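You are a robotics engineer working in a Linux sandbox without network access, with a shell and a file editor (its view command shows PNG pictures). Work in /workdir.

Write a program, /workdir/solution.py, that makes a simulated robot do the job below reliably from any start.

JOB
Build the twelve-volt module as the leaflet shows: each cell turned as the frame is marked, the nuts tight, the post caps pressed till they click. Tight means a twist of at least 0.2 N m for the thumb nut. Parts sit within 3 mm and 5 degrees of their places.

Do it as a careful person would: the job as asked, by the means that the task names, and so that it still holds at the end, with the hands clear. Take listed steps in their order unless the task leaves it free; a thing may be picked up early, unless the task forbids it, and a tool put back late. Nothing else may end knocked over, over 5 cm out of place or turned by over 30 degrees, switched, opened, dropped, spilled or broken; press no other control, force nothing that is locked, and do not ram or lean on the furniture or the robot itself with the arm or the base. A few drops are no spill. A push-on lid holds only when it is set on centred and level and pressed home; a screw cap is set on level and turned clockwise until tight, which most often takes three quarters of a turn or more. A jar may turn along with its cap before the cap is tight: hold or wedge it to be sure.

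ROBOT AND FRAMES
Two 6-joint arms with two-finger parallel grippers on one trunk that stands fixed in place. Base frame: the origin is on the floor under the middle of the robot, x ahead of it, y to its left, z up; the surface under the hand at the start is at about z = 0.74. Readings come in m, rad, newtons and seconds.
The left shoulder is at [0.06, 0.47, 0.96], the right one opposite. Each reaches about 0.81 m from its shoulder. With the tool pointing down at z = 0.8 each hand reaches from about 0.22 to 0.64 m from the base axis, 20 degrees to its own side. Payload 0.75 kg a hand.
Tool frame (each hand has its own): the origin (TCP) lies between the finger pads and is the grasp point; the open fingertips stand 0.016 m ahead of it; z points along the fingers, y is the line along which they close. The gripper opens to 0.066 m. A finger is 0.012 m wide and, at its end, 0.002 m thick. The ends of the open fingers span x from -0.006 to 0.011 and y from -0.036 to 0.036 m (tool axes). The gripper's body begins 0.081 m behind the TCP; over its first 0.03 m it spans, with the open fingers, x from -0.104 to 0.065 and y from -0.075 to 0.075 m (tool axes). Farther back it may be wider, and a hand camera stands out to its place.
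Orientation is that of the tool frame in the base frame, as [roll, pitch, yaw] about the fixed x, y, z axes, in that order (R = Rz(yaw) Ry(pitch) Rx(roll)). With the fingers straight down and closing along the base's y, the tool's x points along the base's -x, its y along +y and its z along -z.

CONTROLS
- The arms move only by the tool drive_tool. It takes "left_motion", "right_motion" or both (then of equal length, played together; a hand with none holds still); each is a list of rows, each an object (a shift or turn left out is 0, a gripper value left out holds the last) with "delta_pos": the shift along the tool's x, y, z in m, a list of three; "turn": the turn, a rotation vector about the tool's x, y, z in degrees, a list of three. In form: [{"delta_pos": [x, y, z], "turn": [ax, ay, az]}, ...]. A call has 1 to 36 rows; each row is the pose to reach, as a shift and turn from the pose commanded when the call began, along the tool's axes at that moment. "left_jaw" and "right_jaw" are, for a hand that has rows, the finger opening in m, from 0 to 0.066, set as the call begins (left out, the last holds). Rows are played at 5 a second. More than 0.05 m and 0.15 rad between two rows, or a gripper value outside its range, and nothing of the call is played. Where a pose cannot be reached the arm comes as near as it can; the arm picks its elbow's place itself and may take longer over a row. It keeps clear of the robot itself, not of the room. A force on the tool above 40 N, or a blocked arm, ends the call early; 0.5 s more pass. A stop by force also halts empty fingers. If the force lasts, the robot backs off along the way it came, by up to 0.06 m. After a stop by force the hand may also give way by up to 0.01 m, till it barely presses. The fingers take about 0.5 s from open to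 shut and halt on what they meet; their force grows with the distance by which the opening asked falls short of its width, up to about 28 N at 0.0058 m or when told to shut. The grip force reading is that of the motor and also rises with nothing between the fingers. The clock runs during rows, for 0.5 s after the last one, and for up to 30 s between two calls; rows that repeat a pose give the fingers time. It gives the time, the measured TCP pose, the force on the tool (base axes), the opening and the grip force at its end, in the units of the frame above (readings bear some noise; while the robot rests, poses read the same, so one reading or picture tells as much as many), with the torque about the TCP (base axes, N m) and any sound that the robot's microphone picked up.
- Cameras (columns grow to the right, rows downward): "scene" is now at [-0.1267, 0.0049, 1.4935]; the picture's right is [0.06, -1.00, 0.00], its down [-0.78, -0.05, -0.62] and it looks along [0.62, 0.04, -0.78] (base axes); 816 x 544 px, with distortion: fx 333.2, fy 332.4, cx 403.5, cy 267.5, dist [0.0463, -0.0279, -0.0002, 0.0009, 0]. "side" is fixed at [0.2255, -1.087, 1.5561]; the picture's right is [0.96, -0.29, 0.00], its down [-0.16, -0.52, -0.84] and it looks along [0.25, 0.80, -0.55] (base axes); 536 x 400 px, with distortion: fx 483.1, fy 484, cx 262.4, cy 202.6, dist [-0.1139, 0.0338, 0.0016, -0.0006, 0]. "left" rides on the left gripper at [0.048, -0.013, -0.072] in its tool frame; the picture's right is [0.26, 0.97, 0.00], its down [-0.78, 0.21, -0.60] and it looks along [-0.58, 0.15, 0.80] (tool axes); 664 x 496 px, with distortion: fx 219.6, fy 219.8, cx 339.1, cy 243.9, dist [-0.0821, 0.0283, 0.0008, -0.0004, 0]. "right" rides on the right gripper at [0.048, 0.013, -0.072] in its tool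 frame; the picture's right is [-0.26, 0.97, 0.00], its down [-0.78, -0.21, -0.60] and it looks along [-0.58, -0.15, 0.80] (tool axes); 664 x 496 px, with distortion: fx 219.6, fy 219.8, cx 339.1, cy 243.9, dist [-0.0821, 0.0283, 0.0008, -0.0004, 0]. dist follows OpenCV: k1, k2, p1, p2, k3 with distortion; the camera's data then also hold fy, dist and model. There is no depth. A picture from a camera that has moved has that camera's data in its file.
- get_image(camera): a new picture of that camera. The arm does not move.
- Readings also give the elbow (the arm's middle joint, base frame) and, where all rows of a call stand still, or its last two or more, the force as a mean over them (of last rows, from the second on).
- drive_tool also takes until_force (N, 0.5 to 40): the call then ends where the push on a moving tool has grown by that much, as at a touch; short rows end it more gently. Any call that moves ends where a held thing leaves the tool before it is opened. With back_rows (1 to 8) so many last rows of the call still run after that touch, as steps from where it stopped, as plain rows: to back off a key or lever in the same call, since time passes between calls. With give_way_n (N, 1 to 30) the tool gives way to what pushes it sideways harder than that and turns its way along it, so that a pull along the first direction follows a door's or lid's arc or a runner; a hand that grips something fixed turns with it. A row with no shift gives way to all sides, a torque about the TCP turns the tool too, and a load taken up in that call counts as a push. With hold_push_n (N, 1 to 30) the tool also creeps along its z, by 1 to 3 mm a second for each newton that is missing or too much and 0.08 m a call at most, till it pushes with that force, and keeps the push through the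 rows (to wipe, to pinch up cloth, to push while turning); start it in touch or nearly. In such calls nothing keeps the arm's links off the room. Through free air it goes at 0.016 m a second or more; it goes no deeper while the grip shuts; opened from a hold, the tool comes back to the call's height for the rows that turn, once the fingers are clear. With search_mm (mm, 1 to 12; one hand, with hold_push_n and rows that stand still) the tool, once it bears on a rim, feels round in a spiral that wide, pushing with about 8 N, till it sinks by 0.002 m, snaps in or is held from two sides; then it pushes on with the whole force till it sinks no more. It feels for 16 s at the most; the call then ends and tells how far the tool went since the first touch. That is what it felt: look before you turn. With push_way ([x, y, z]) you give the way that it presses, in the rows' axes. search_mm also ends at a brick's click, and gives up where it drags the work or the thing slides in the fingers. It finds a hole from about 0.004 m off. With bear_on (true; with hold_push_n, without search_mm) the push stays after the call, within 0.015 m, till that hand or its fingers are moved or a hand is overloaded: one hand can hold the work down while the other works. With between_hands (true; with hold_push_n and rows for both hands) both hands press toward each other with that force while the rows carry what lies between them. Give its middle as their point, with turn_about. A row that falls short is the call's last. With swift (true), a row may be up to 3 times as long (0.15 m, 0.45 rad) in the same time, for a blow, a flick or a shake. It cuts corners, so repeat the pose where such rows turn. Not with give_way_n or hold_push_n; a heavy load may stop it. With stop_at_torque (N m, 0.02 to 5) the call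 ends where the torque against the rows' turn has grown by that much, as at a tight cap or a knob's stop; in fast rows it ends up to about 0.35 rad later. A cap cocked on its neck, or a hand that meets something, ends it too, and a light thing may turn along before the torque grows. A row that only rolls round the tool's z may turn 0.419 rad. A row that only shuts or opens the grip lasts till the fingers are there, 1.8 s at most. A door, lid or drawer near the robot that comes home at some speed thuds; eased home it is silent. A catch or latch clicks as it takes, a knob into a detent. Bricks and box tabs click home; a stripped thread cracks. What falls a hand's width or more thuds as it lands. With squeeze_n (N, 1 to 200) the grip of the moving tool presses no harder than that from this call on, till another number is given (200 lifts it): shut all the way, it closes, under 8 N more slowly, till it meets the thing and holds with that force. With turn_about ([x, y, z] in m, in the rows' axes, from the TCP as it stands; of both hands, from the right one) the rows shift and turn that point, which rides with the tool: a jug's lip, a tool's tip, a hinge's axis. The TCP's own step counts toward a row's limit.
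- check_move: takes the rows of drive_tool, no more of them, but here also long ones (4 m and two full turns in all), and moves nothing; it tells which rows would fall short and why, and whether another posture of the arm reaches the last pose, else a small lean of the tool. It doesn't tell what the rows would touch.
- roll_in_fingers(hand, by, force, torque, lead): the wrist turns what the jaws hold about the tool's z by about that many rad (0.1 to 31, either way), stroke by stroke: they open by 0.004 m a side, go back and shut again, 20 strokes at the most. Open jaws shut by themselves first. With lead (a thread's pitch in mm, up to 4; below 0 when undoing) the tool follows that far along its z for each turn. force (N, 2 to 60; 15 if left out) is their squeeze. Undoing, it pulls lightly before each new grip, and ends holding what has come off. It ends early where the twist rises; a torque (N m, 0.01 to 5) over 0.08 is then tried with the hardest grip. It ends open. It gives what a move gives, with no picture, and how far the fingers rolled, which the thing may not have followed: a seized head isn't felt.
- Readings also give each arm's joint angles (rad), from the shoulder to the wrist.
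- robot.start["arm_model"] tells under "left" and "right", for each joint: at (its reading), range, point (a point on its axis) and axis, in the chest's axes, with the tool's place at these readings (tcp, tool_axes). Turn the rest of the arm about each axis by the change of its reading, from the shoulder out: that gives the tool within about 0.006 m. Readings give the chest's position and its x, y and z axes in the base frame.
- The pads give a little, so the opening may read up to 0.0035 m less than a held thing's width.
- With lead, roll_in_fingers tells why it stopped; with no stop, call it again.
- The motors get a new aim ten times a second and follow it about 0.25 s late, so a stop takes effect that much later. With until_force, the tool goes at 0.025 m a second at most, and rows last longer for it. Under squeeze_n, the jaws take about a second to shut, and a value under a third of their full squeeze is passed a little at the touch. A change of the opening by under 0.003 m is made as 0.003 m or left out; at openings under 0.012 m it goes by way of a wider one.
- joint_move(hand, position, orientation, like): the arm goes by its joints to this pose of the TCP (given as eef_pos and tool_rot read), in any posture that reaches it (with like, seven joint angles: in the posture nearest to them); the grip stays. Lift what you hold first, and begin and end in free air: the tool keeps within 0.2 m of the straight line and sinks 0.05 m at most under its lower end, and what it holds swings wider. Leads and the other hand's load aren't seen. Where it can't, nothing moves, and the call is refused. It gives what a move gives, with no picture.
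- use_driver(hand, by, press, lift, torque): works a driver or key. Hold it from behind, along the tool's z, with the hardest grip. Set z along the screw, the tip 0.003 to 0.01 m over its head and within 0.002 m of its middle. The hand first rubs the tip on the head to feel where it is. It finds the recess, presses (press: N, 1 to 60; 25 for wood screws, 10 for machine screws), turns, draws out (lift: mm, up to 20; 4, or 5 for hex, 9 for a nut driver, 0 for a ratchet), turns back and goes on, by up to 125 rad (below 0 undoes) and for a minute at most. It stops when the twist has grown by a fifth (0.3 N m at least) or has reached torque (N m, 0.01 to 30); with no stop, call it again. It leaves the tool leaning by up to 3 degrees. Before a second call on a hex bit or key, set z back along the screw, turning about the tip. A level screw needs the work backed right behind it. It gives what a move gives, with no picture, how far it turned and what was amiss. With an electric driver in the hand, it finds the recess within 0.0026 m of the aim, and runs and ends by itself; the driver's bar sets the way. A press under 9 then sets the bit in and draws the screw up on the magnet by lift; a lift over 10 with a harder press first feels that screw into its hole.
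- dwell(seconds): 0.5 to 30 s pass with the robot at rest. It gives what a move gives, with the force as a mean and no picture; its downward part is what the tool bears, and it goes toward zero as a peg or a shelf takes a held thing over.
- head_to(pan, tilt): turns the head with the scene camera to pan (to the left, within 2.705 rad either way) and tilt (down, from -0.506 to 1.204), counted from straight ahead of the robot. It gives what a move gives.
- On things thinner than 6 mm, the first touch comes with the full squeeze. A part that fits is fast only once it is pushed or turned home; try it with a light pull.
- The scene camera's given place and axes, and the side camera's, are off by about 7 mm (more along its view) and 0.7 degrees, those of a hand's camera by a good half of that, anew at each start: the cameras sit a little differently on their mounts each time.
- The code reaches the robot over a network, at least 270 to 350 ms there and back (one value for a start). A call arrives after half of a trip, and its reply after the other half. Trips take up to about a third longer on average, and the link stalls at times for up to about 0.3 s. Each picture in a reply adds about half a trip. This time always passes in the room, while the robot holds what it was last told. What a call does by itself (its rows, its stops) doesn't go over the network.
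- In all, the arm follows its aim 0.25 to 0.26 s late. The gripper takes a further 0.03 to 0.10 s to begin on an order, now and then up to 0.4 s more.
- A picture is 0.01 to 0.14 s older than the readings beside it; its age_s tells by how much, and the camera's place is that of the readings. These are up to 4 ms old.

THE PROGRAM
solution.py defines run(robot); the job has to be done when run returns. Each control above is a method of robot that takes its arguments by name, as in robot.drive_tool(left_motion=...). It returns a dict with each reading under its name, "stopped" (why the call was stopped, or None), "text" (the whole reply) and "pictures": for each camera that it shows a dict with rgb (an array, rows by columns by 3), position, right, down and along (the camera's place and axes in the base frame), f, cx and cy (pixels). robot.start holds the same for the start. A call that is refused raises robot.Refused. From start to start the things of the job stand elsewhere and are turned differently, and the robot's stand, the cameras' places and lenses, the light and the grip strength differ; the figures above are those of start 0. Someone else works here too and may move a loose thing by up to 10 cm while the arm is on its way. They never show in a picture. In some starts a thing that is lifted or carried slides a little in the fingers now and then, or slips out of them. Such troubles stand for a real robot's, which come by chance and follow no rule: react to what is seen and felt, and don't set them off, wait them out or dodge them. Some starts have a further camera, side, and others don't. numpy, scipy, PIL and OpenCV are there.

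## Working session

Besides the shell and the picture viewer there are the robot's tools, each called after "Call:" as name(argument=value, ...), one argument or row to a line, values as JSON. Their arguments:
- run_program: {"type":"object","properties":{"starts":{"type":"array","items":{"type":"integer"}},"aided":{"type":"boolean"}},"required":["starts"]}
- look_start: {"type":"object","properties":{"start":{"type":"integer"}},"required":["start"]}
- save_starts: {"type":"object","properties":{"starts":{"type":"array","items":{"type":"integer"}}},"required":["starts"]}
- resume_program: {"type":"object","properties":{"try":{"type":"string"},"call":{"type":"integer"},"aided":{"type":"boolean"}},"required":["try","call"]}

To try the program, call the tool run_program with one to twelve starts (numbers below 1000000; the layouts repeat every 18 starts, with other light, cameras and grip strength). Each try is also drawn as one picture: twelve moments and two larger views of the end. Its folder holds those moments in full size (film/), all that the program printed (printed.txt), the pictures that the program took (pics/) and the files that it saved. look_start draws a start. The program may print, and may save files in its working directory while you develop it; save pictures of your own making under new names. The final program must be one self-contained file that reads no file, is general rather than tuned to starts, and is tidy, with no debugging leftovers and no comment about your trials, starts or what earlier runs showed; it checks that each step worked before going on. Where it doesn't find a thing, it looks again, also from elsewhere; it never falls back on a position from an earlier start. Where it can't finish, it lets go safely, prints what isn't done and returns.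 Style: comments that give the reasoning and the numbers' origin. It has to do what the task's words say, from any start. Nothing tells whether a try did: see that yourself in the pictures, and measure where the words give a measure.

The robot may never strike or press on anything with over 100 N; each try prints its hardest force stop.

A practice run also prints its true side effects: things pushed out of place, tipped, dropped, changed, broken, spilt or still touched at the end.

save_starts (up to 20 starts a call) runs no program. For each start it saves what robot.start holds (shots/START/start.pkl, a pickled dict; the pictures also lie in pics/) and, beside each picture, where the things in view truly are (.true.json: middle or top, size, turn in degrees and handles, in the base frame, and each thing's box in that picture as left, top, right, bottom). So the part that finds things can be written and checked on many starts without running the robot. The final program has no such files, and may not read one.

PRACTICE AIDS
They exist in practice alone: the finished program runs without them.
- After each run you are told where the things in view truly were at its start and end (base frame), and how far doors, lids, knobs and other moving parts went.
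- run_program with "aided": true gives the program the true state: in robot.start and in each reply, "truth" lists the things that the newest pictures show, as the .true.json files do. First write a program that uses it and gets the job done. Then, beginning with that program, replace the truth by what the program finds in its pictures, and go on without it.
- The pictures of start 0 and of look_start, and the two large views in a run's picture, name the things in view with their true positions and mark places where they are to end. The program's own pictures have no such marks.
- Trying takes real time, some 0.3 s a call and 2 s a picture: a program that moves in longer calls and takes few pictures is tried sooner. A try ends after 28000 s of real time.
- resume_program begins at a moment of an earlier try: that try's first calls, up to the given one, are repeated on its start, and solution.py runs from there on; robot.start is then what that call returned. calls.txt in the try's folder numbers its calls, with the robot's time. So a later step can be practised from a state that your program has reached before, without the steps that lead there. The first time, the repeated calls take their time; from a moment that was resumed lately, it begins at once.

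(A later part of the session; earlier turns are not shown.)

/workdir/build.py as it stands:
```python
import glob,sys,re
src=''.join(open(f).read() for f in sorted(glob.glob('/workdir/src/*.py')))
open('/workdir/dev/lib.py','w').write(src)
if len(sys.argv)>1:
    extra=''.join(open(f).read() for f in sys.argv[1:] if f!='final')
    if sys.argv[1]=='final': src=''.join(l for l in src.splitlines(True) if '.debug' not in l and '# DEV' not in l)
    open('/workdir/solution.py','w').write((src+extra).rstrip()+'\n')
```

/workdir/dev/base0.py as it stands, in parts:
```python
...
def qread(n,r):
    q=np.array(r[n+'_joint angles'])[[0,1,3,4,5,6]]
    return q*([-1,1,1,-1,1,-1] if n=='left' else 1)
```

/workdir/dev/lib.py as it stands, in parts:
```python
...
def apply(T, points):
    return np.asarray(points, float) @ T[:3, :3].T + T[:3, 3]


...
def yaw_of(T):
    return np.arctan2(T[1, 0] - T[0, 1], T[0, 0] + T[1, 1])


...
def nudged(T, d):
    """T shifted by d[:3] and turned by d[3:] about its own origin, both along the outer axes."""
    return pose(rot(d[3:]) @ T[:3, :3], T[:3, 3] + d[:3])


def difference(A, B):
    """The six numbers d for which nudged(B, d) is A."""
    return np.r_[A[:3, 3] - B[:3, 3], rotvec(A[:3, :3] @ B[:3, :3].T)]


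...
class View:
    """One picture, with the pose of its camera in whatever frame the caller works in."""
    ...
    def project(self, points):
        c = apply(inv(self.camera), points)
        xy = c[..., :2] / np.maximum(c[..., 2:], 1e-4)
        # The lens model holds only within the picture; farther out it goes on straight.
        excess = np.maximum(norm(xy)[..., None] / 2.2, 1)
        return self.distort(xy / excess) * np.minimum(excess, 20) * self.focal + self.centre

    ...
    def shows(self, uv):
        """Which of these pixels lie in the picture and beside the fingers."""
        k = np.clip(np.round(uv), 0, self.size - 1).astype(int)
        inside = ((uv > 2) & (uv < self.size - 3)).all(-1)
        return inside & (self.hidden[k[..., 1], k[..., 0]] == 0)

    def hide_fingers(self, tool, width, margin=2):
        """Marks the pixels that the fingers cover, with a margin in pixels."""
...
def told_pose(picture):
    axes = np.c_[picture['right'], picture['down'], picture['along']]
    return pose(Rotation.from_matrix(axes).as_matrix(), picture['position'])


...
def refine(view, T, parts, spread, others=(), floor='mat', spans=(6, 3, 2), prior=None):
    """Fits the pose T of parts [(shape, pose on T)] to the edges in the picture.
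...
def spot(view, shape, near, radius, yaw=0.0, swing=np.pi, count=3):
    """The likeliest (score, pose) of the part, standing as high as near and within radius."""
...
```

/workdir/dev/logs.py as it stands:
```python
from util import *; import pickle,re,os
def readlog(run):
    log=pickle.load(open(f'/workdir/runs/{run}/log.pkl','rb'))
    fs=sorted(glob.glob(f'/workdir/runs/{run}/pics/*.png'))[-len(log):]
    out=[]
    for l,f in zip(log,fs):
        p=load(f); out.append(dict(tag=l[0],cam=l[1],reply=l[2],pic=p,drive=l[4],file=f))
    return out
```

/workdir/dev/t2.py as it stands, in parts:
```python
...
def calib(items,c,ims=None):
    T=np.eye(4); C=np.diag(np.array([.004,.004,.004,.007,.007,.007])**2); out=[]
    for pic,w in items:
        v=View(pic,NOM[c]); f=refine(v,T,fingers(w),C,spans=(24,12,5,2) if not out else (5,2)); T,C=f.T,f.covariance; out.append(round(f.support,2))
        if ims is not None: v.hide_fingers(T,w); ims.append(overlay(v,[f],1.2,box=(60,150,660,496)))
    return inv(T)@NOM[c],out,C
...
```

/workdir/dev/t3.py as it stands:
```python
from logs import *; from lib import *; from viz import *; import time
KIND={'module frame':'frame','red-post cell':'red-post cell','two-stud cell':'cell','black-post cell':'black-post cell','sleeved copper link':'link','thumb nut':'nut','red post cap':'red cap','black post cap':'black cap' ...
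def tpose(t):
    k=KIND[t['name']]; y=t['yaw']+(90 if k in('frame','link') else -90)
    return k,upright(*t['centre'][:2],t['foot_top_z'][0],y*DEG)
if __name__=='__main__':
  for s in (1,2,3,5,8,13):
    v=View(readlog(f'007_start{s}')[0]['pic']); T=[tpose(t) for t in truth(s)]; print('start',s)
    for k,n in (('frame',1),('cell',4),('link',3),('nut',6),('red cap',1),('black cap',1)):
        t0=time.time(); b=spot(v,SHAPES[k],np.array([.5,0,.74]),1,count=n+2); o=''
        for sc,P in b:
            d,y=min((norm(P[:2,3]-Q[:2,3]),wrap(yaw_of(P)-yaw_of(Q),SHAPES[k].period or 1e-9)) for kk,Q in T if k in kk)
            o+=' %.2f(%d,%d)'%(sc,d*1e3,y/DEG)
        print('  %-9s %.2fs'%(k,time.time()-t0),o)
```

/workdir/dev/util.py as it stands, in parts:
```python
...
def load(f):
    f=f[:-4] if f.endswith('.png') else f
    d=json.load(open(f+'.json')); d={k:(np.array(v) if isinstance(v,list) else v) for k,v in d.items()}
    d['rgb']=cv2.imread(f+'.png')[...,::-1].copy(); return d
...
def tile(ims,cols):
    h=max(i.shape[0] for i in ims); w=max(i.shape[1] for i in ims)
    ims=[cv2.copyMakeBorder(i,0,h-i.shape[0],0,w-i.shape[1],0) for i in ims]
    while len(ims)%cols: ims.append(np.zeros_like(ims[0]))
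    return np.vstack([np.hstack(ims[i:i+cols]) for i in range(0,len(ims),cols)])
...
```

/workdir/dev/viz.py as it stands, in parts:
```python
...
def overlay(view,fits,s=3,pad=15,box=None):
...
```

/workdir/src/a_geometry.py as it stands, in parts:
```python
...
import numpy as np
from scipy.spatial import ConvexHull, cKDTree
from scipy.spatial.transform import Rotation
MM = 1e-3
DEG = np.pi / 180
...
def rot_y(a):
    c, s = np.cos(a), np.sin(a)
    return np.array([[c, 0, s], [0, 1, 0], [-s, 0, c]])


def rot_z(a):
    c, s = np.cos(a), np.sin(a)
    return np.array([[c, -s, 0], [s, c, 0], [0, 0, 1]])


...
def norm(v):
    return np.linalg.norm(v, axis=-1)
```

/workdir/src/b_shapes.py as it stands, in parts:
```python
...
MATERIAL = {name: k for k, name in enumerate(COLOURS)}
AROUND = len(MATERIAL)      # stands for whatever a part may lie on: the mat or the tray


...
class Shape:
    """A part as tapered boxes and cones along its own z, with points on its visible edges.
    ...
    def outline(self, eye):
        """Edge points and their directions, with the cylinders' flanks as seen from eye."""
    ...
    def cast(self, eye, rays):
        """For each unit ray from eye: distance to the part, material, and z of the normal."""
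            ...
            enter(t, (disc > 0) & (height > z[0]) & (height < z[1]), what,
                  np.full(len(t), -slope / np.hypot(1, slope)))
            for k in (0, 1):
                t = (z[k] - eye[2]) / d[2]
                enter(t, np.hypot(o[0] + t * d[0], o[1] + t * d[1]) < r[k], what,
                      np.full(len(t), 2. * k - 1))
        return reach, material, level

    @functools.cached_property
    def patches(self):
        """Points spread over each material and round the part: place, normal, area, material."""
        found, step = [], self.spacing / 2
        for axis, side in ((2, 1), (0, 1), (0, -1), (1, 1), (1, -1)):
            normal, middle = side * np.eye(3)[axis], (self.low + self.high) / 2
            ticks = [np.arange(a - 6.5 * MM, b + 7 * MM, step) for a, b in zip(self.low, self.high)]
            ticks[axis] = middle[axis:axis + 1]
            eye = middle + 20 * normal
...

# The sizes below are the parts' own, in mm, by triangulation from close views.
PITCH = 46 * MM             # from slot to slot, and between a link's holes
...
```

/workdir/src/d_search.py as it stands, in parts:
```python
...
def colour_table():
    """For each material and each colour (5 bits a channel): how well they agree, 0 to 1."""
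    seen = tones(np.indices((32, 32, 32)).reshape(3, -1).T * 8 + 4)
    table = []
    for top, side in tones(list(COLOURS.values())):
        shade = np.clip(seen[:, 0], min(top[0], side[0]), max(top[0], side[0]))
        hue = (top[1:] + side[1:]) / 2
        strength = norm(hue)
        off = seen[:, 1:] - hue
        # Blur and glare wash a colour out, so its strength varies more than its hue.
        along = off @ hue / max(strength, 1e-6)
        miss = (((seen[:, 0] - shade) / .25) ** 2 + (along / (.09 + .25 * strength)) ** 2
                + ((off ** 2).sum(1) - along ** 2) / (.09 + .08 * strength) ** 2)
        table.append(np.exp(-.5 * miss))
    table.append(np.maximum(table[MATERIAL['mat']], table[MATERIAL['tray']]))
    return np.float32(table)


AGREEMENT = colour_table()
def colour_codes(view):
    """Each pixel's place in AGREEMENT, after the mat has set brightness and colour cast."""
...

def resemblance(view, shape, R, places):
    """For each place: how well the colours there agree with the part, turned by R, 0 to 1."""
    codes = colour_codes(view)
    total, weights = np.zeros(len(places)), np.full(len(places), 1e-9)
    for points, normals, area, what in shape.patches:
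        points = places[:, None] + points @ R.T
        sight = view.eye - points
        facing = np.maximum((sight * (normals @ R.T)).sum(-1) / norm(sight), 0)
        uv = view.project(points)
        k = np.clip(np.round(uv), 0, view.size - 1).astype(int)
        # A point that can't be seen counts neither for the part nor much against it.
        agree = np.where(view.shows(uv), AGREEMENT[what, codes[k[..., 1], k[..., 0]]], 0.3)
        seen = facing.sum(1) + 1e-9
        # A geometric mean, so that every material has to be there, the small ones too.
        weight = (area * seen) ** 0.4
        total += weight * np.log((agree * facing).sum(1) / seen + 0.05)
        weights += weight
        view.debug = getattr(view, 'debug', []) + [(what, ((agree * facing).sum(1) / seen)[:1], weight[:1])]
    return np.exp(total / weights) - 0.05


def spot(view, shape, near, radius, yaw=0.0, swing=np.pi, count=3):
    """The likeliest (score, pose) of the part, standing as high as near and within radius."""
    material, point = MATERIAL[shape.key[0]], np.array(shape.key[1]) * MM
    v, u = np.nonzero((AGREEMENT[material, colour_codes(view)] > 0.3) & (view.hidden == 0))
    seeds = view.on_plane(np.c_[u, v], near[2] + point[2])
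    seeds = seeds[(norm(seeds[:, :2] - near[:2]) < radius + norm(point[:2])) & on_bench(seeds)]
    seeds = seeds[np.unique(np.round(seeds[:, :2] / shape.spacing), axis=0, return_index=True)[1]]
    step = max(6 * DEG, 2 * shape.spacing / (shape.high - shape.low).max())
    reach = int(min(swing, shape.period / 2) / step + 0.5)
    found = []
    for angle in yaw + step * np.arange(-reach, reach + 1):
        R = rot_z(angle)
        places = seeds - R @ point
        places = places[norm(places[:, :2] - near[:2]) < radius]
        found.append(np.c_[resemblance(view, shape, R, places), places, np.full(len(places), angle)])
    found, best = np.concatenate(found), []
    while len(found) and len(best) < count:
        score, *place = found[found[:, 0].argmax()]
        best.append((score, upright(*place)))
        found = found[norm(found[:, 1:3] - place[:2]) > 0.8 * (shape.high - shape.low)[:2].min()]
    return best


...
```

View /workdir/pics/m.png

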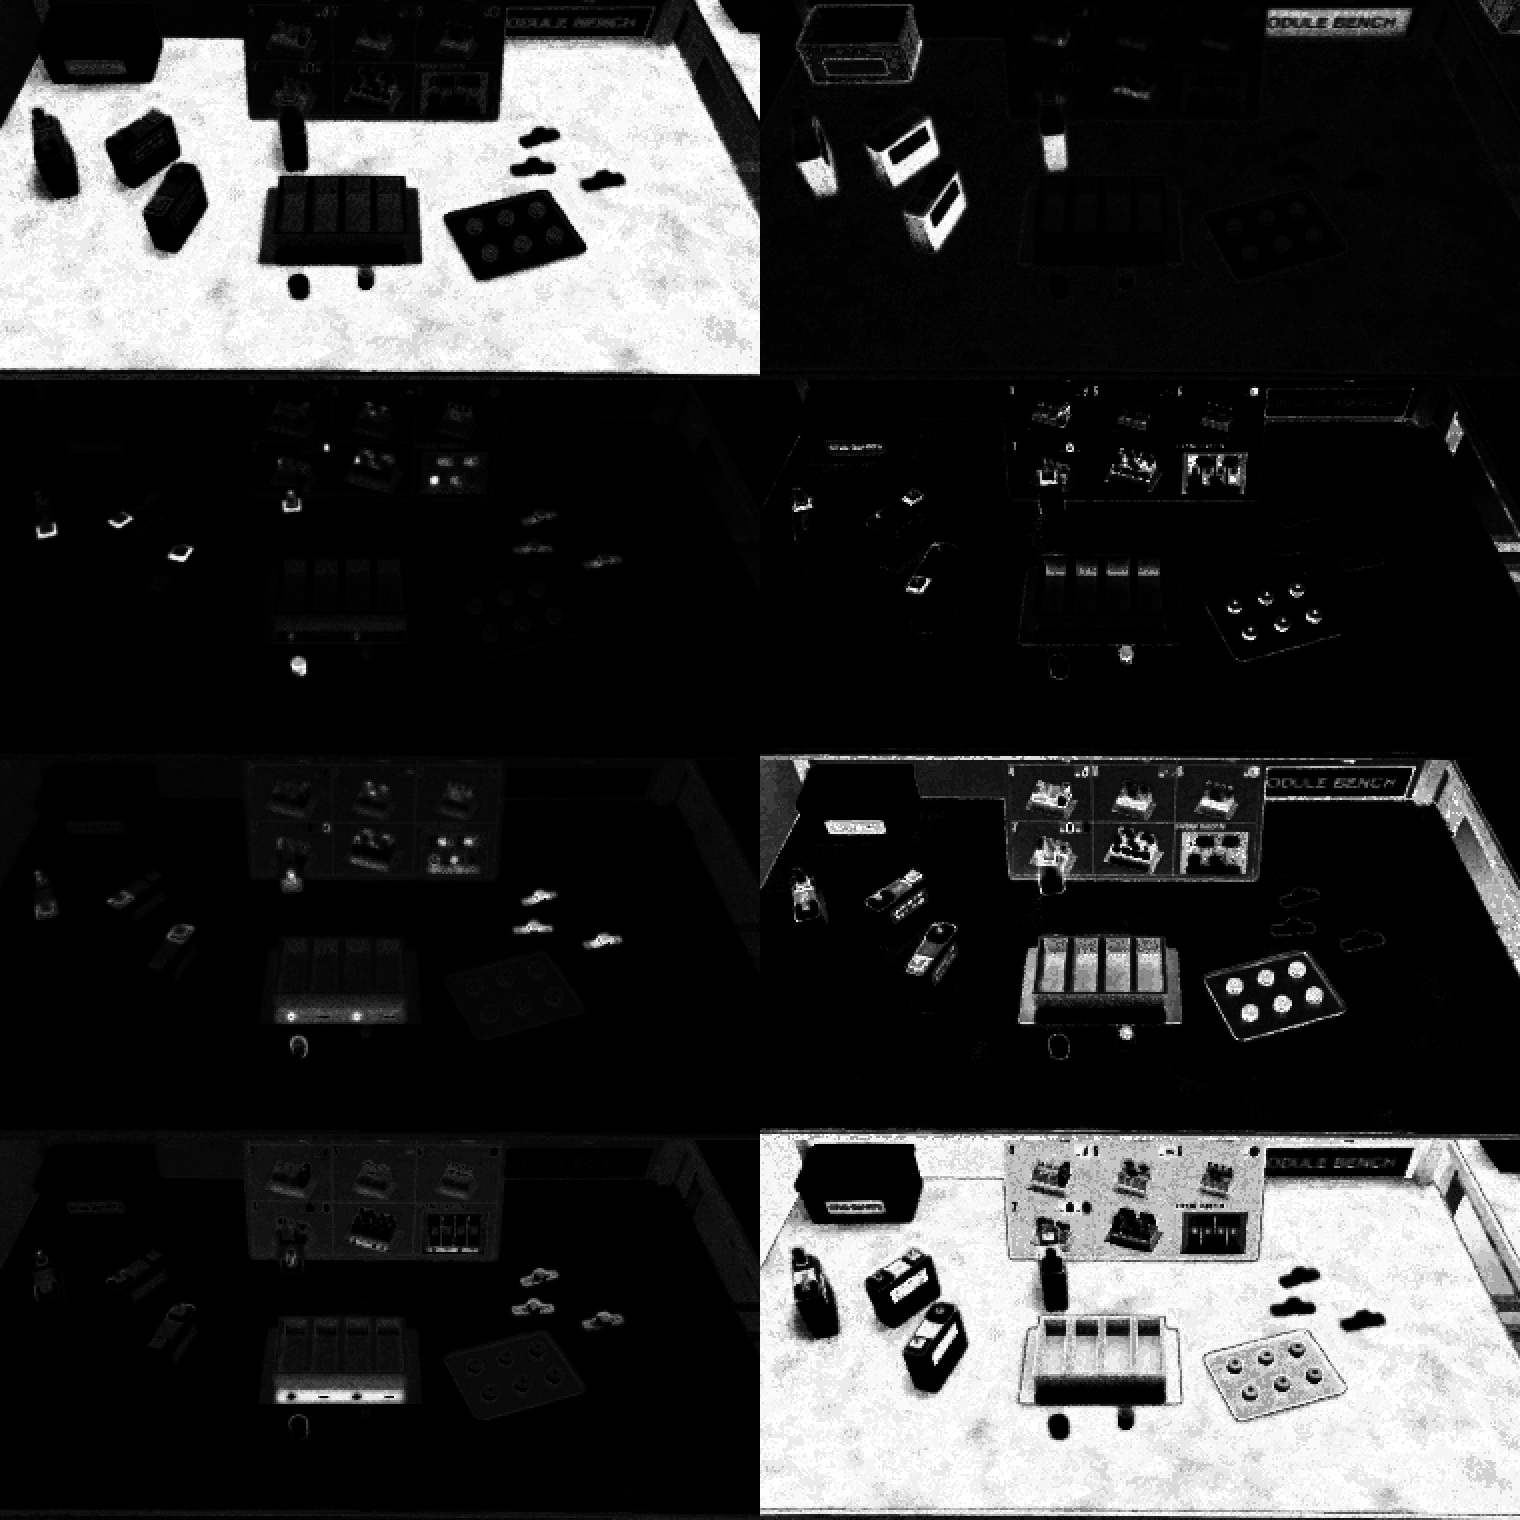

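```bash
cd /workdir && python3 - <<'E'
import re
p='src/b_shapes.py'; s=open(p).read()
a=s.index("    @functools.cached_property"); b=s.index("# The sizes below")
s=s[:a]+'''    @functools.lru_cache(maxsize=None)
    def patches(self, azimuth, elevation):
        """(points, weight, material) well inside each colour seen from there; None: round it."""
        axes = rot_z(azimuth * DEG) @ rot_y((90 - elevation) * DEG)
        middle, half = (self.low + self.high) / 2, norm(self.high - self.low) / 2 + 8 * MM
        ticks = np.arange(-half, half, self.spacing / 2)
        grid = middle + ticks[:, None, None] * axes[:, 0] + ticks[:, None] * axes[:, 1]
        eye = middle + 2 * axes[:, 2]
        rays = ((grid - eye) / norm(grid - eye)[..., None]).reshape(-1, 3)
        reach, material, _ = self.cast(eye, rays)
        labels = np.where(np.isfinite(reach), material, -1).reshape(grid.shape[:2])
        gap, nearest = ndimage.distance_transform_edt(labels < 0, return_indices=True)
        points = eye + rays * reach.reshape(labels.shape)[tuple(nearest)].reshape(-1, 1)
        regions = {what: ndimage.binary_erosion(labels == what) for what in set(material)}
        regions[None] = np.abs(gap * self.spacing / 2 - 5 * MM) <= self.spacing / 3
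        groups = []
        for what, region in regions.items():
            k = np.flatnonzero(region)
            if len(k) >= 6:
                some = k[np.random.default_rng(0).permutation(len(k))[:int(8 + len(k) ** .5)]]
                groups.append((points[some], len(k) ** 0.3, what))
        return groups


'''+s[b:]
s=s.replace("AROUND = len(MATERIAL)      # stands for whatever a part may lie on: the mat or the tray\n","")
open(p,'w').write(s)
p='src/a_geometry.py'; s=open(p).read()
s=s.replace("from scipy.spatial import ConvexHull, cKDTree","from scipy import ndimage\nfrom scipy.spatial import ConvexHull")
open(p,'w').write(s)
p='src/d_search.py'; s=open(p).read()
a=s.index("def resemblance"); b=s.index("def spot")
s=s[:a]+'''def resemblance(view, shape, R, places, floor='mat'):
    """For each place: how well the colours there agree with the part, turned by R, 0 to 1."""
    codes, scores = colour_codes(view), np.zeros(len(places))
    x, y, z = ((view.eye - places) @ R - (shape.low + shape.high) / 2).T
    aspects = np.c_[np.round(np.arctan2(y, x) / DEG / 20) * 20,
                    np.round(np.arctan2(z, np.hypot(x, y)) / DEG / 15) * 15]
    for aspect in np.unique(aspects, axis=0):
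        these = (aspects == aspect).all(1)
        total = weights = 0
        for points, weight, what in shape.patches(*aspect):
            uv = view.project(places[these, None] + points @ R.T)
            k = np.clip(np.round(uv), 0, view.size - 1).astype(int)
            agree = AGREEMENT[MATERIAL[floor] if what is None else what, codes[k[..., 1], k[..., 0]]]
            # A point that can't be seen counts neither for the part nor much against it. The
            # mean is geometric, so that every colour has to be there, the small ones too.
            total += weight * np.log(np.where(view.shows(uv), agree, 0.3).mean(1) + 0.02)
            weights += weight
        scores[these] = np.exp(total / weights) - 0.02
    return scores


'''+s[b:]
s=s.replace("    table.append(np.maximum(table[MATERIAL['mat']], table[MATERIAL['tray']]))\n","")
s=s.replace("swing=np.pi, count=3):","swing=np.pi, count=3, floor='mat'):").replace("resemblance(view, shape, R, places), places","resemblance(view, shape, R, places, floor), places")
s=s.replace("seeds[:, :2] / shape.spacing)","seeds[:, :2] / (0.7 * shape.spacing))")
open(p,'w').write(s)
E
python3 build.py; cd dev; sed -i "s/count=n+2)/count=n+2,floor='tray' if k=='nut' else 'mat')/" t3.py; python3 t3.py
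```

```text
start 1
  frame     0.96s  0.74(9,0) 0.50(239,-161) 0.43(319,18)
  cell      1.22s  0.61(10,0) 0.56(9,-6) 0.54(9,-2) 0.50(8,-11) 0.36(34,99) 0.29(20,-4)
  link      0.42s  0.76(7,-3) 0.69(11,-3) 0.65(6,5) 0.59(8,3) 0.53(6,15)
  nut       0.58s  0.81(10,0) 0.75(10,0) 0.70(8,0) 0.69(10,0) 0.62(10,0) 0.56(8,0) 0.51(435,0) 0.50(359,0)
  red cap   0.02s  0.72(3,0) 0.42(228,0) 0.41(376,0)
  black cap 0.13s  0.56(4,0) 0.46(599,0) 0.39(318,0)
start 2
  frame     0.66s  0.78(11,-2) 0.43(183,142) 0.42(253,4)
  cell      0.85s  0.63(13,0) 0.46(16,-15) 0.45(19,4) 0.40(8,-1) 0.25(35,4) 0.25(37,174)
  link      0.27s  0.79(11,0) 0.76(11,-2) 0.71(11,6) 0.55(11,0) 0.53(8,4)
  nut       0.38s  0.66(11,0) 0.62(11,0) 0.61(10,0) 0.59(10,0) 0.59(495,0) 0.57(13,0) 0.54(375,0) 0.54(10,0)
  red cap   0.01s  0.70(10,0) 0.42(287,0) 0.40(19,0)
  black cap 0.08s  0.54(9,0) 0.45(559,0) 0.37(252,0)
start 3
  frame     0.60s  0.74(15,0) 0.43(393,6) 0.42(305,-162)
  cell      0.70s  0.63(17,0) 0.56(16,13) 0.42(16,8) 0.35(6,1) 0.34(25,-9) 0.32(19,-11)
  link      0.24s  0.67(15,2) 0.65(11,4) 0.63(14,1) 0.52(18,-22) 0.52(4,-50)
  nut       0.33s  0.48(13,0) 0.48(426,0) 0.48(466,0) 0.48(486,0) 0.48(529,0) 0.47(12,0) 0.47(410,0) 0.47(435,0)
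  red cap   0.01s  0.67(12,0) 0.38(9,0) 0.34(285,0)
  black cap 0.11s  0.54(13,0) 0.44(622,0) 0.41(603,0)
start 5
  frame     0.63s  0.68(4,2) 0.45(262,171) 0.40(332,177)
  cell      1.25s  0.60(7,-3) 0.53(7,0) 0.49(8,0) 0.42(10,9) 0.27(26,-15) 0.27(45,-85)
  link      0.41s  0.80(6,-2) 0.76(6,-3) 0.74(7,0) 0.59(11,-2) 0.54(21,-13)
  nut       0.47s  0.57(9,0) 0.56(10,0) 0.56(8,0) 0.56(8,0) 0.50(9,0) 0.48(389,0) 0.47(409,0) 0.46(411,0)
  red cap   0.01s  0.68(8,0) 0.40(464,0) 0.36(18,0)
  black cap 0.11s  0.62(3,0) 0.49(678,0) 0.39(511,0)
start 8
  frame     0.58s  0.77(11,2) 0.46(309,9) 0.39(233,135)
  cell      0.79s  0.67(15,0) 0.65(10,0) 0.60(14,-2) 0.44(9,8) 0.28(32,3) 0.23(45,-178)
  link      0.26s  0.74(10,-1) 0.70(14,2) 0.64(15,-3) 0.53(27,-55) 0.51(14,-52)
  nut       0.31s  0.66(9,0) 0.65(8,0) 0.54(9,0) 0.53(9,0) 0.53(486,0) 0.53(411,0) 0.53(467,0) 0.53(431,0)
  red cap   0.01s  0.72(12,0) 0.31(384,0) 0.30(473,0)
  black cap 0.08s  0.58(10,0) 0.50(388,0) 0.49(371,0)
start 13
  frame     0.57s  0.72(16,2) 0.45(324,129) 0.42(133,140)
  cell      0.92s  0.52(20,2) 0.46(22,10) 0.42(21,4) 0.40(19,-8) 0.30(50,-68) 0.29(32,-88)
  link      0.25s  0.68(14,-2) 0.68(12,6) 0.66(10,-4) 0.53(7,-41) 0.53(10,-2)
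  nut       0.39s  0.54(15,0) 0.53(14,0) 0.51(15,0) 0.50(672,0) 0.49(16,0) 0.46(399,0) 0.46(418,0) 0.46(16,0)
  red cap   0.01s  0.63(15,0) 0.35(465,0) 0.28(315,0)
  black cap 0.13s  0.66(18,0) 0.40(6,0) 0.40(654,0)
```

```bash
cd /workdir/dev && cat > he1.py <<'E'
from t3 import *; from t2 import NOM,calib; import pickle,sys
from base0 import qread
out={}
for s in (0,1,3,5):
    log=pickle.load(open(f'../runs/008_start{s}/log.pkl','rb')); ims=[]
    for c in ('left','right'):
        J=[e for e in log if e['tag']=='jaw' and e['cam']==c]; M,o,_=calib([(e['pic'],e['drive'][c+'_width']) for e in (J[2],J[0],J[1])],c); print(s,c,o,difference(M,NOM[c])*[1e3,1e3,1e3,57,57,57])
        rec=[]
        for e in log:
            if e['cam']!=c or 'pic' not in e or e['tag']=='jaw': continue
            t=[t for t in e['truth'] if 'frame' in t['name']]
            if not t: continue
            k,T=tpose(t[0]); tool=told_pose(e['pic'])@inv(NOM[c]); v=View(e['pic'],tool@M); v.hide_fingers(tool,e['drive'][c+'_width'])
            b=spot(v,SHAPES[k],T[:3,3],.04,yaw_of(T),8*DEG,1)
            if not b: continue
            f=refine(v,b[0][1],[(SHAPES[k],np.eye(4))],[.02,.02,.02,.1,.1,.1],spans=(12,8,5,3,2))
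            rec.append(dict(tag=e['tag'],tool=tool,q=qread(c,e['drive']),qc=e['qc'],T=T,fit=f.T,C=f.covariance,support=f.support,count=f.count,cam=v.camera,e=e if s==3 else None))
            if s==3 and e['tag']=='pose': ims.append(overlay(v,[f],500))
        out[s,c]=(M,rec); print(np.round([r['support'] for r in rec],2))
    if ims: cv2.imwrite('../pics/m.png',tile(ims[:9],3))
pickle.dump(out,open('he1.pkl','wb'))
E
time python3 he1.py
```

```text
0 left [np.float64(1.0), np.float64(1.0), np.float64(0.93)] [-1.6692 -0.7308  1.991  -0.0457  0.1428  0.2511]
[0.81 0.68 0.83 0.68 0.82 0.81 0.63 0.9  0.92 0.83 0.89 0.9  0.42 0.73 0.92 0.9  0.89 0.93 0.89 0.9  0.58 0.54 0.54 0.79 0.84 0.88 0.53 0.54 0.54 0.89 0.85 0.86 0.88 0.87 0.93
 0.9  0.93 0.94 0.94 0.92 0.88 0.86 0.86 0.91 0.91 0.93 0.94 0.9  0.89 0.92 0.94 0.95]
0 right [np.float64(1.0), np.float64(1.0), np.float64(0.98)] [ 0.3777  1.8217 -2.8932  0.111   0.4605  0.1408]
[0.8  0.91 0.78 0.43 0.59 0.19 0.87 0.89 0.58 0.83 0.83 0.75 0.7  0.93 0.75 0.68 0.79 0.84 0.9  0.79]
1 left [np.float64(1.0), np.float64(0.99), np.float64(1.0)] [-0.972   2.8538 -1.6336 -0.4104  0.04   -0.2843]
[0.4  0.9  0.81 0.58 0.42 0.77 0.69 0.95 0.96 0.81 0.97 0.95 0.83 0.61 0.93 0.88 0.92 0.97 0.93 0.94 0.89 0.91 0.91 0.87 0.9  0.89 0.91 0.91 0.91 0.91 0.88 0.89 0.9  0.97 0.97
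 0.92 0.96 0.97 0.94 0.96 0.9  0.93 0.89 0.86 0.89 0.92 0.89 0.92 0.91 0.91 0.92 0.93]
1 right [np.float64(0.97), np.float64(0.96), np.float64(0.95)] [ 5.3125  5.9456 -0.8512 -0.2113 -0.1024 -0.1331]
[0.43 0.76 0.78 0.76 0.44 0.72 0.84 0.91 0.92 0.87 0.92 0.92 0.75 0.83 0.86 0.83 0.93 0.9  0.79 0.78]
3 left [np.float64(0.99), np.float64(1.0), np.float64(1.0)] [-0.7741  4.2706  1.6977 -0.1218 -0.3391 -0.2455]
[0.82 0.89 0.76 0.89 0.82 0.74 0.76 0.87 0.89 0.81 0.89 0.85 0.85 0.71 0.89 0.82 0.87 0.95 0.9  0.95 0.87 0.88 0.86 0.85 0.85 0.88 0.89 0.86 0.88 0.86 0.83 0.87 0.89 0.87 0.89
 0.89 0.88 0.89 0.9  0.88 0.9  0.89 0.67 0.89 0.63 0.9  0.88 0.89 0.89 0.88 0.9  0.89]
3 right [np.float64(0.99), np.float64(1.0), np.float64(1.0)] [ 3.58    3.1439 -1.9111  0.0853 -0.1241 -0.0125]
[0.77 0.78 0.82 0.8  0.78 0.72 0.34 0.41 0.88 0.81 0.87 0.89 0.76 0.76 0.82 0.79 0.89 0.9 ]
5 left [np.float64(0.98), np.float64(0.99), np.float64(0.97)] [-0.8764 -0.3969  0.9833  0.0274 -0.1564 -0.1009]
[0.73 0.76 0.78 0.73 0.74 0.88 0.75 0.42 0.78 0.72 0.79 0.5  0.86 0.83 0.86 0.81 0.95 0.88 0.95 0.84 0.78 0.76 0.73 0.75 0.74 0.74 0.79 0.8  0.78 0.77 0.74 0.75 0.75 0.77 0.84
 0.78 0.84 0.85 0.79 0.75 0.74 0.75 0.75 0.76 0.76 0.77 0.74 0.77 0.82 0.82 0.8 ]
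5 right [np.float64(0.99), np.float64(1.0), np.float64(0.99)] [ 5.5303 -0.2117 -2.0507  0.276   0.1088  0.067 ]
[0.81 0.9  0.82 0.86 0.85 0.96 0.86 0.85 0.68 0.96 0.89 0.77 0.93 0.77 0.96]
real	0m19.738s
user	0m19.374s
sys	0m0.474s
```

View /workdir/pics/m.png

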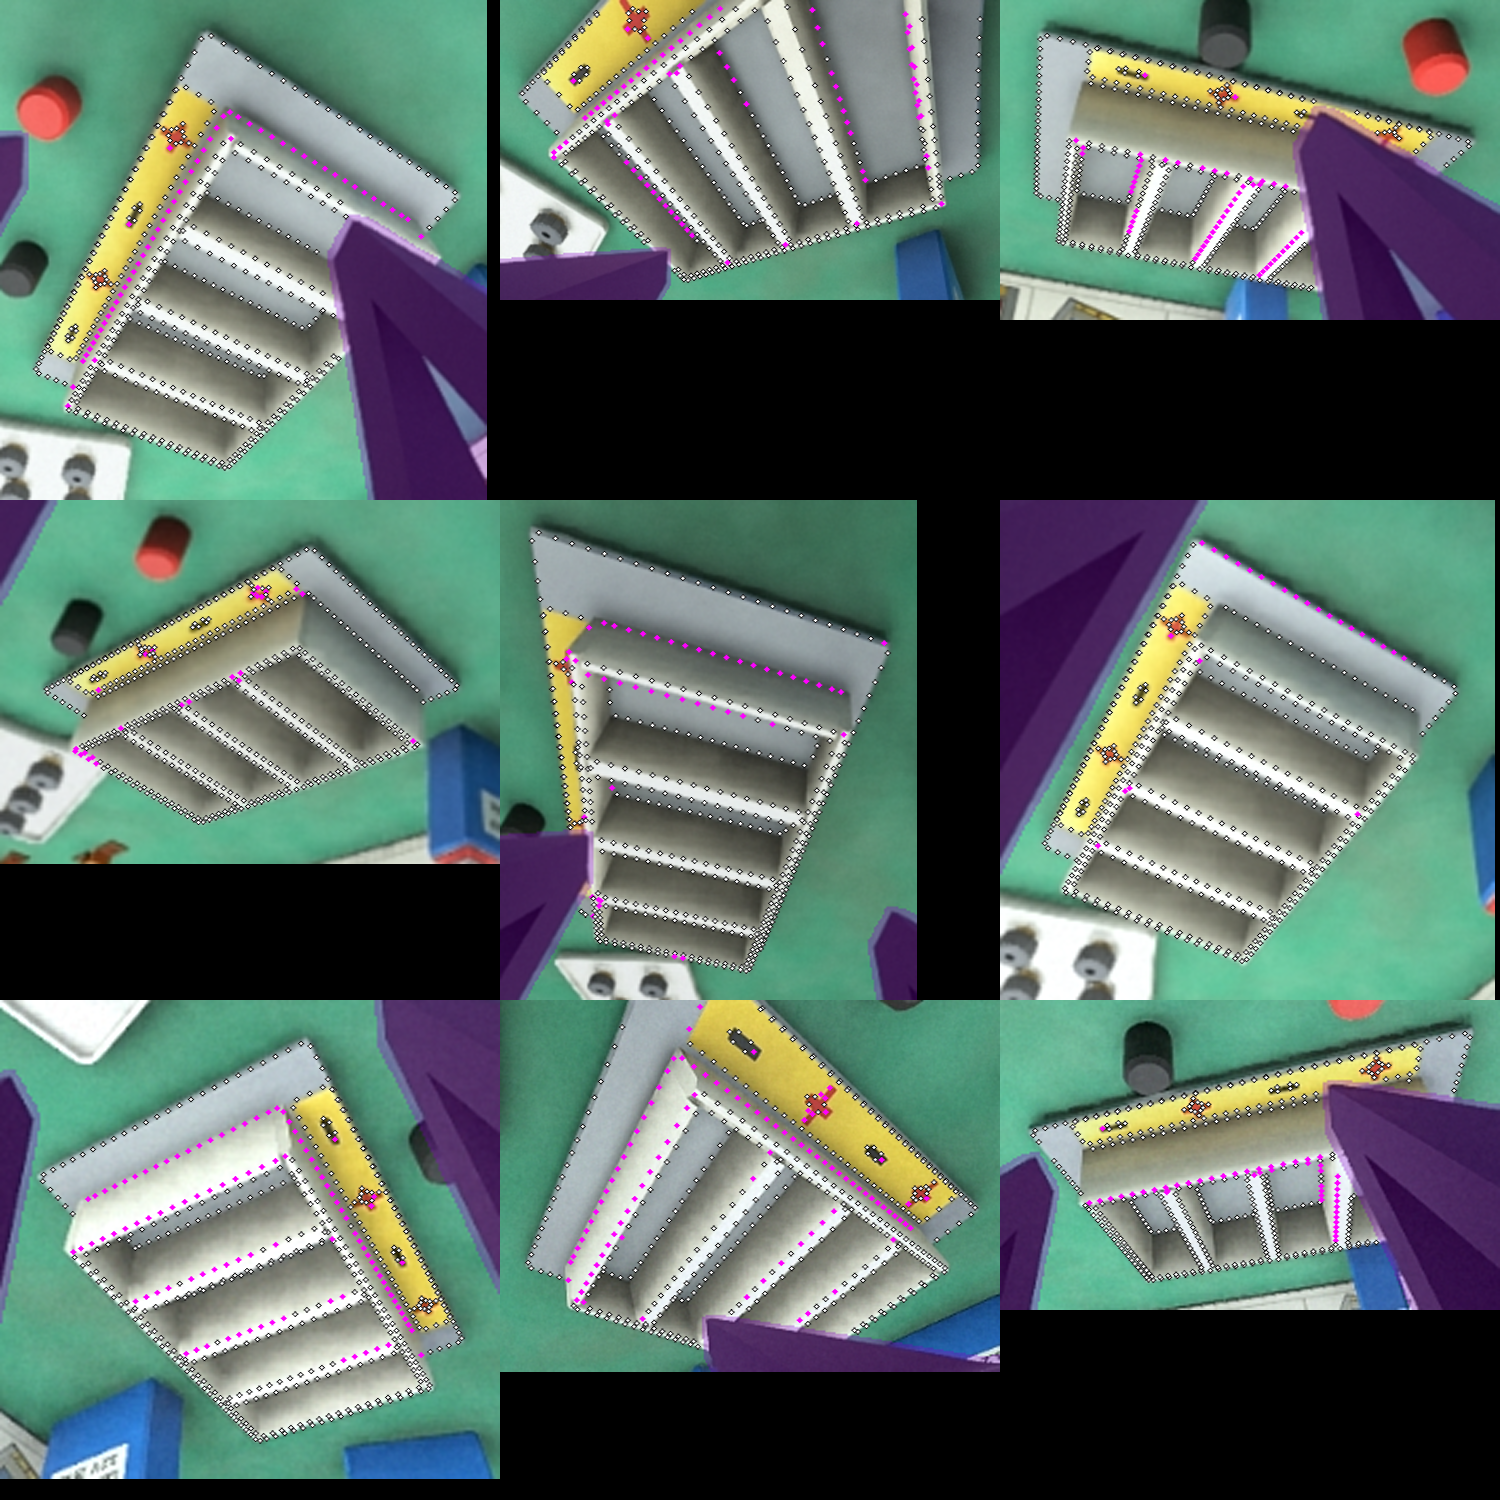

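```bash
cd /workdir/dev && cat > tune.py <<'E'
from util import *; from lib import *
def tune(make,p0,sig,items,iters=4,spread=(.005,.005,.005,.03,.03,.03),minsup=.6,verbose=True):
    """items: list of [view,T,others,floor]; make(params dict)->Shape"""
    names=list(p0); p=np.array([p0[n] for n in names],float); pr=p.copy(); sg=np.array([sig.get(n,2.) for n in names]); n=len(p)
    for it in range(iters):
        S=make(**dict(zip(names,p))); Ss=[make(**dict(zip(names,p+1e-4*np.eye(n)[j]))) for j in range(n)]
        A=np.diag(sg**-2.); b=-(p-pr)/sg**2; sup=[]; rms=[]
        for item in items:
            v,T,others,floor=item[:4]; f=refine(v,T,[(S,np.eye(4))],item[4] if len(item)>4 else spread,others,floor,spans=(3,2,2),prior=item[5] if len(item)>5 else None); item[1]=f.T; sup.append(f.support)
            if f.support<minsup: continue
            _,close,aim,pts,ac,w=f.debug; eye=apply(inv(f.T),v.eye); loc=S.outline(eye)[0]
            idx=np.argmin(norm(apply(f.T,loc)[None]-pts[:,None]),1); P=apply(f.T,loc[idx]); uv=v.project(P); r=((aim-uv)*ac).sum(1); w=w*close*min(1,60/len(w))/.3**2
            Jp=np.stack([((v.project(apply(f.T,s.outline(eye)[0][idx]))-uv)*ac).sum(1)/1e-4 if len(s.outline(eye)[0])==len(loc) else 0*r for s in Ss],1)
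            Jt=np.stack([((v.project(apply(nudged(f.T,1e-6*e),loc[idx]))-uv)*ac).sum(1)/1e-6 for e in np.eye(6)],1)
            sp=np.array(item[4] if len(item)>4 else spread); off=difference(f.T,item[5]) if len(item)>5 else np.zeros(6)
            Htt=(Jt.T*w)@Jt+np.diag(sp**-2.); Hpt=(Jp.T*w)@Jt; K=Hpt@np.linalg.inv(Htt)
            A+=(Jp.T*w)@Jp-K@Hpt.T; b+=(Jp.T*w)@r-K@((Jt.T*w)@r-off/sp**2); rms.append(np.sqrt((w*r*r).sum()/w.sum()))
        p=p+np.linalg.solve(A,b)
        if verbose: print(it,'support %.3f rms %.3f n %d'%(np.mean(sup),np.mean(rms),len(rms)))
    print(' '.join('%s=%.2f(%.2f)'%t for t in zip(names,p,np.sqrt(np.diag(np.linalg.inv(A))))))
    return dict(zip(names,p))
E
cat > tune_frame.py <<'E'
from tune import *; from t3 import *; from t2 import NOM; import pickle
out=pickle.load(open('he1.pkl','rb')); items=[]
for s in (0,1,3,5):
    log=pickle.load(open(f'../runs/008_start{s}/log.pkl','rb'))
    for c in ('left','right'):
        M,rec=out[s,c]; E=[e for e in log if e['cam']==c and 'pic' in e]
        for r in rec:
            if r['tag'] in('step','dwell') or r['support']<.72: continue
            e=[e for e in E if np.allclose(told_pose(e['pic'])@inv(NOM[c]),r['tool'])][0]
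            v=View(e['pic'],r['cam']); v.hide_fingers(r['tool'],.066); items.append([v,r['fit'],[],'mat'])
print(len(items))
def make(hx,hy,sx,stx,sthx,sthy,mx,ml,mw,xl,xw,xi,yl,yw,yi,dt,df,zt,zd,pitch,zf):
    s = Shape(spacing=6)
    s.box('plate', (0, 0), (hx, hy), (0, 8))
    s.box('yellow', (stx, 0), (sthx, sthy), (8, 8.1))
    for k, y in enumerate(np.array([1.5,.5,-.5,-1.5])*pitch):
        s.box('black' if k % 2 else 'red', (mx, y), (mw, ml), (8.1, 8.2))
        if k % 2 == 0: s.box('red', (mx, y), (ml, mw), (8.1, 8.2))
        s.box('plate',(sx,y),(xi,df),(8,zf))
    for side in (-1,1):
        s.box('cream', (sx+side*(xi+1.5), 0), (1.5, yi+3), (8, 41), edges='')
        s.box('cream', (sx+side*xl, 0), (xw, yl+yw), (41, zt))
        s.box('cream', (sx, side*(yi+1.5)), (xi, 1.5), (8, 41), edges='')
        s.box('cream', (sx, side*yl), (xl-xw, yw), (41, zt))
    for y in (-pitch, 0, pitch):
        s.box('cream', (sx, y), (xi, pitch/2-df), (8, 41), edges='')
        s.box('cream', (sx, y), (xi, dt), (41, zd))
    return s
if __name__=='__main__':
  p=tune(make,dict(hx=72.5,hy=114.5,sx=6.5,stx=-61.6,sthx=9.4,sthy=90.2,mx=-61.6,ml=6.5,mw=1.5,xl=52.3,xw=1.6,xi=50.5,yl=88.5,yw=2,yi=86.5,dt=4,df=17.5,zt=45,zd=45,pitch=46,zf=8.1),dict(pitch=.01,zf=.01,yi=.01),items,iters=5)
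  S=make(**p); ims=[]
  for it in items[::12][:6]:
    f=refine(it[0],it[1],[(S,np.eye(4))],[.005]*3+[.03]*3,spans=(2,2)); ims.append(overlay(it[0],[f],640))
  cv2.imwrite('../pics/m.png',tile(ims,3))
E
time python3 tune_frame.py
```

```text
128
0 support 0.887 rms 0.442 n 128
1 support 0.916 rms 0.303 n 128
2 support 0.918 rms 0.292 n 128
3 support 0.917 rms 0.291 n 128
4 support 0.917 rms 0.291 n 128
hx=72.51(0.05) hy=114.54(0.04) sx=7.44(0.04) stx=-61.33(0.05) sthx=9.45(0.01) sthy=89.98(0.04) mx=-61.05(0.05) ml=7.47(0.02) mw=1.85(0.02) xl=53.75(0.03) xw=1.82(0.01) xi=50.64(0.05) yl=89.62(0.03) yw=2.30(0.02) yi=86.50(0.01) dt=4.44(0.02) df=17.30(0.02) zt=43.43(0.03) zd=43.57(0.04) pitch=46.00(0.01) zf=8.10(0.01)
real	0m28.588s
user	0m26.783s
sys	0m1.942s
```

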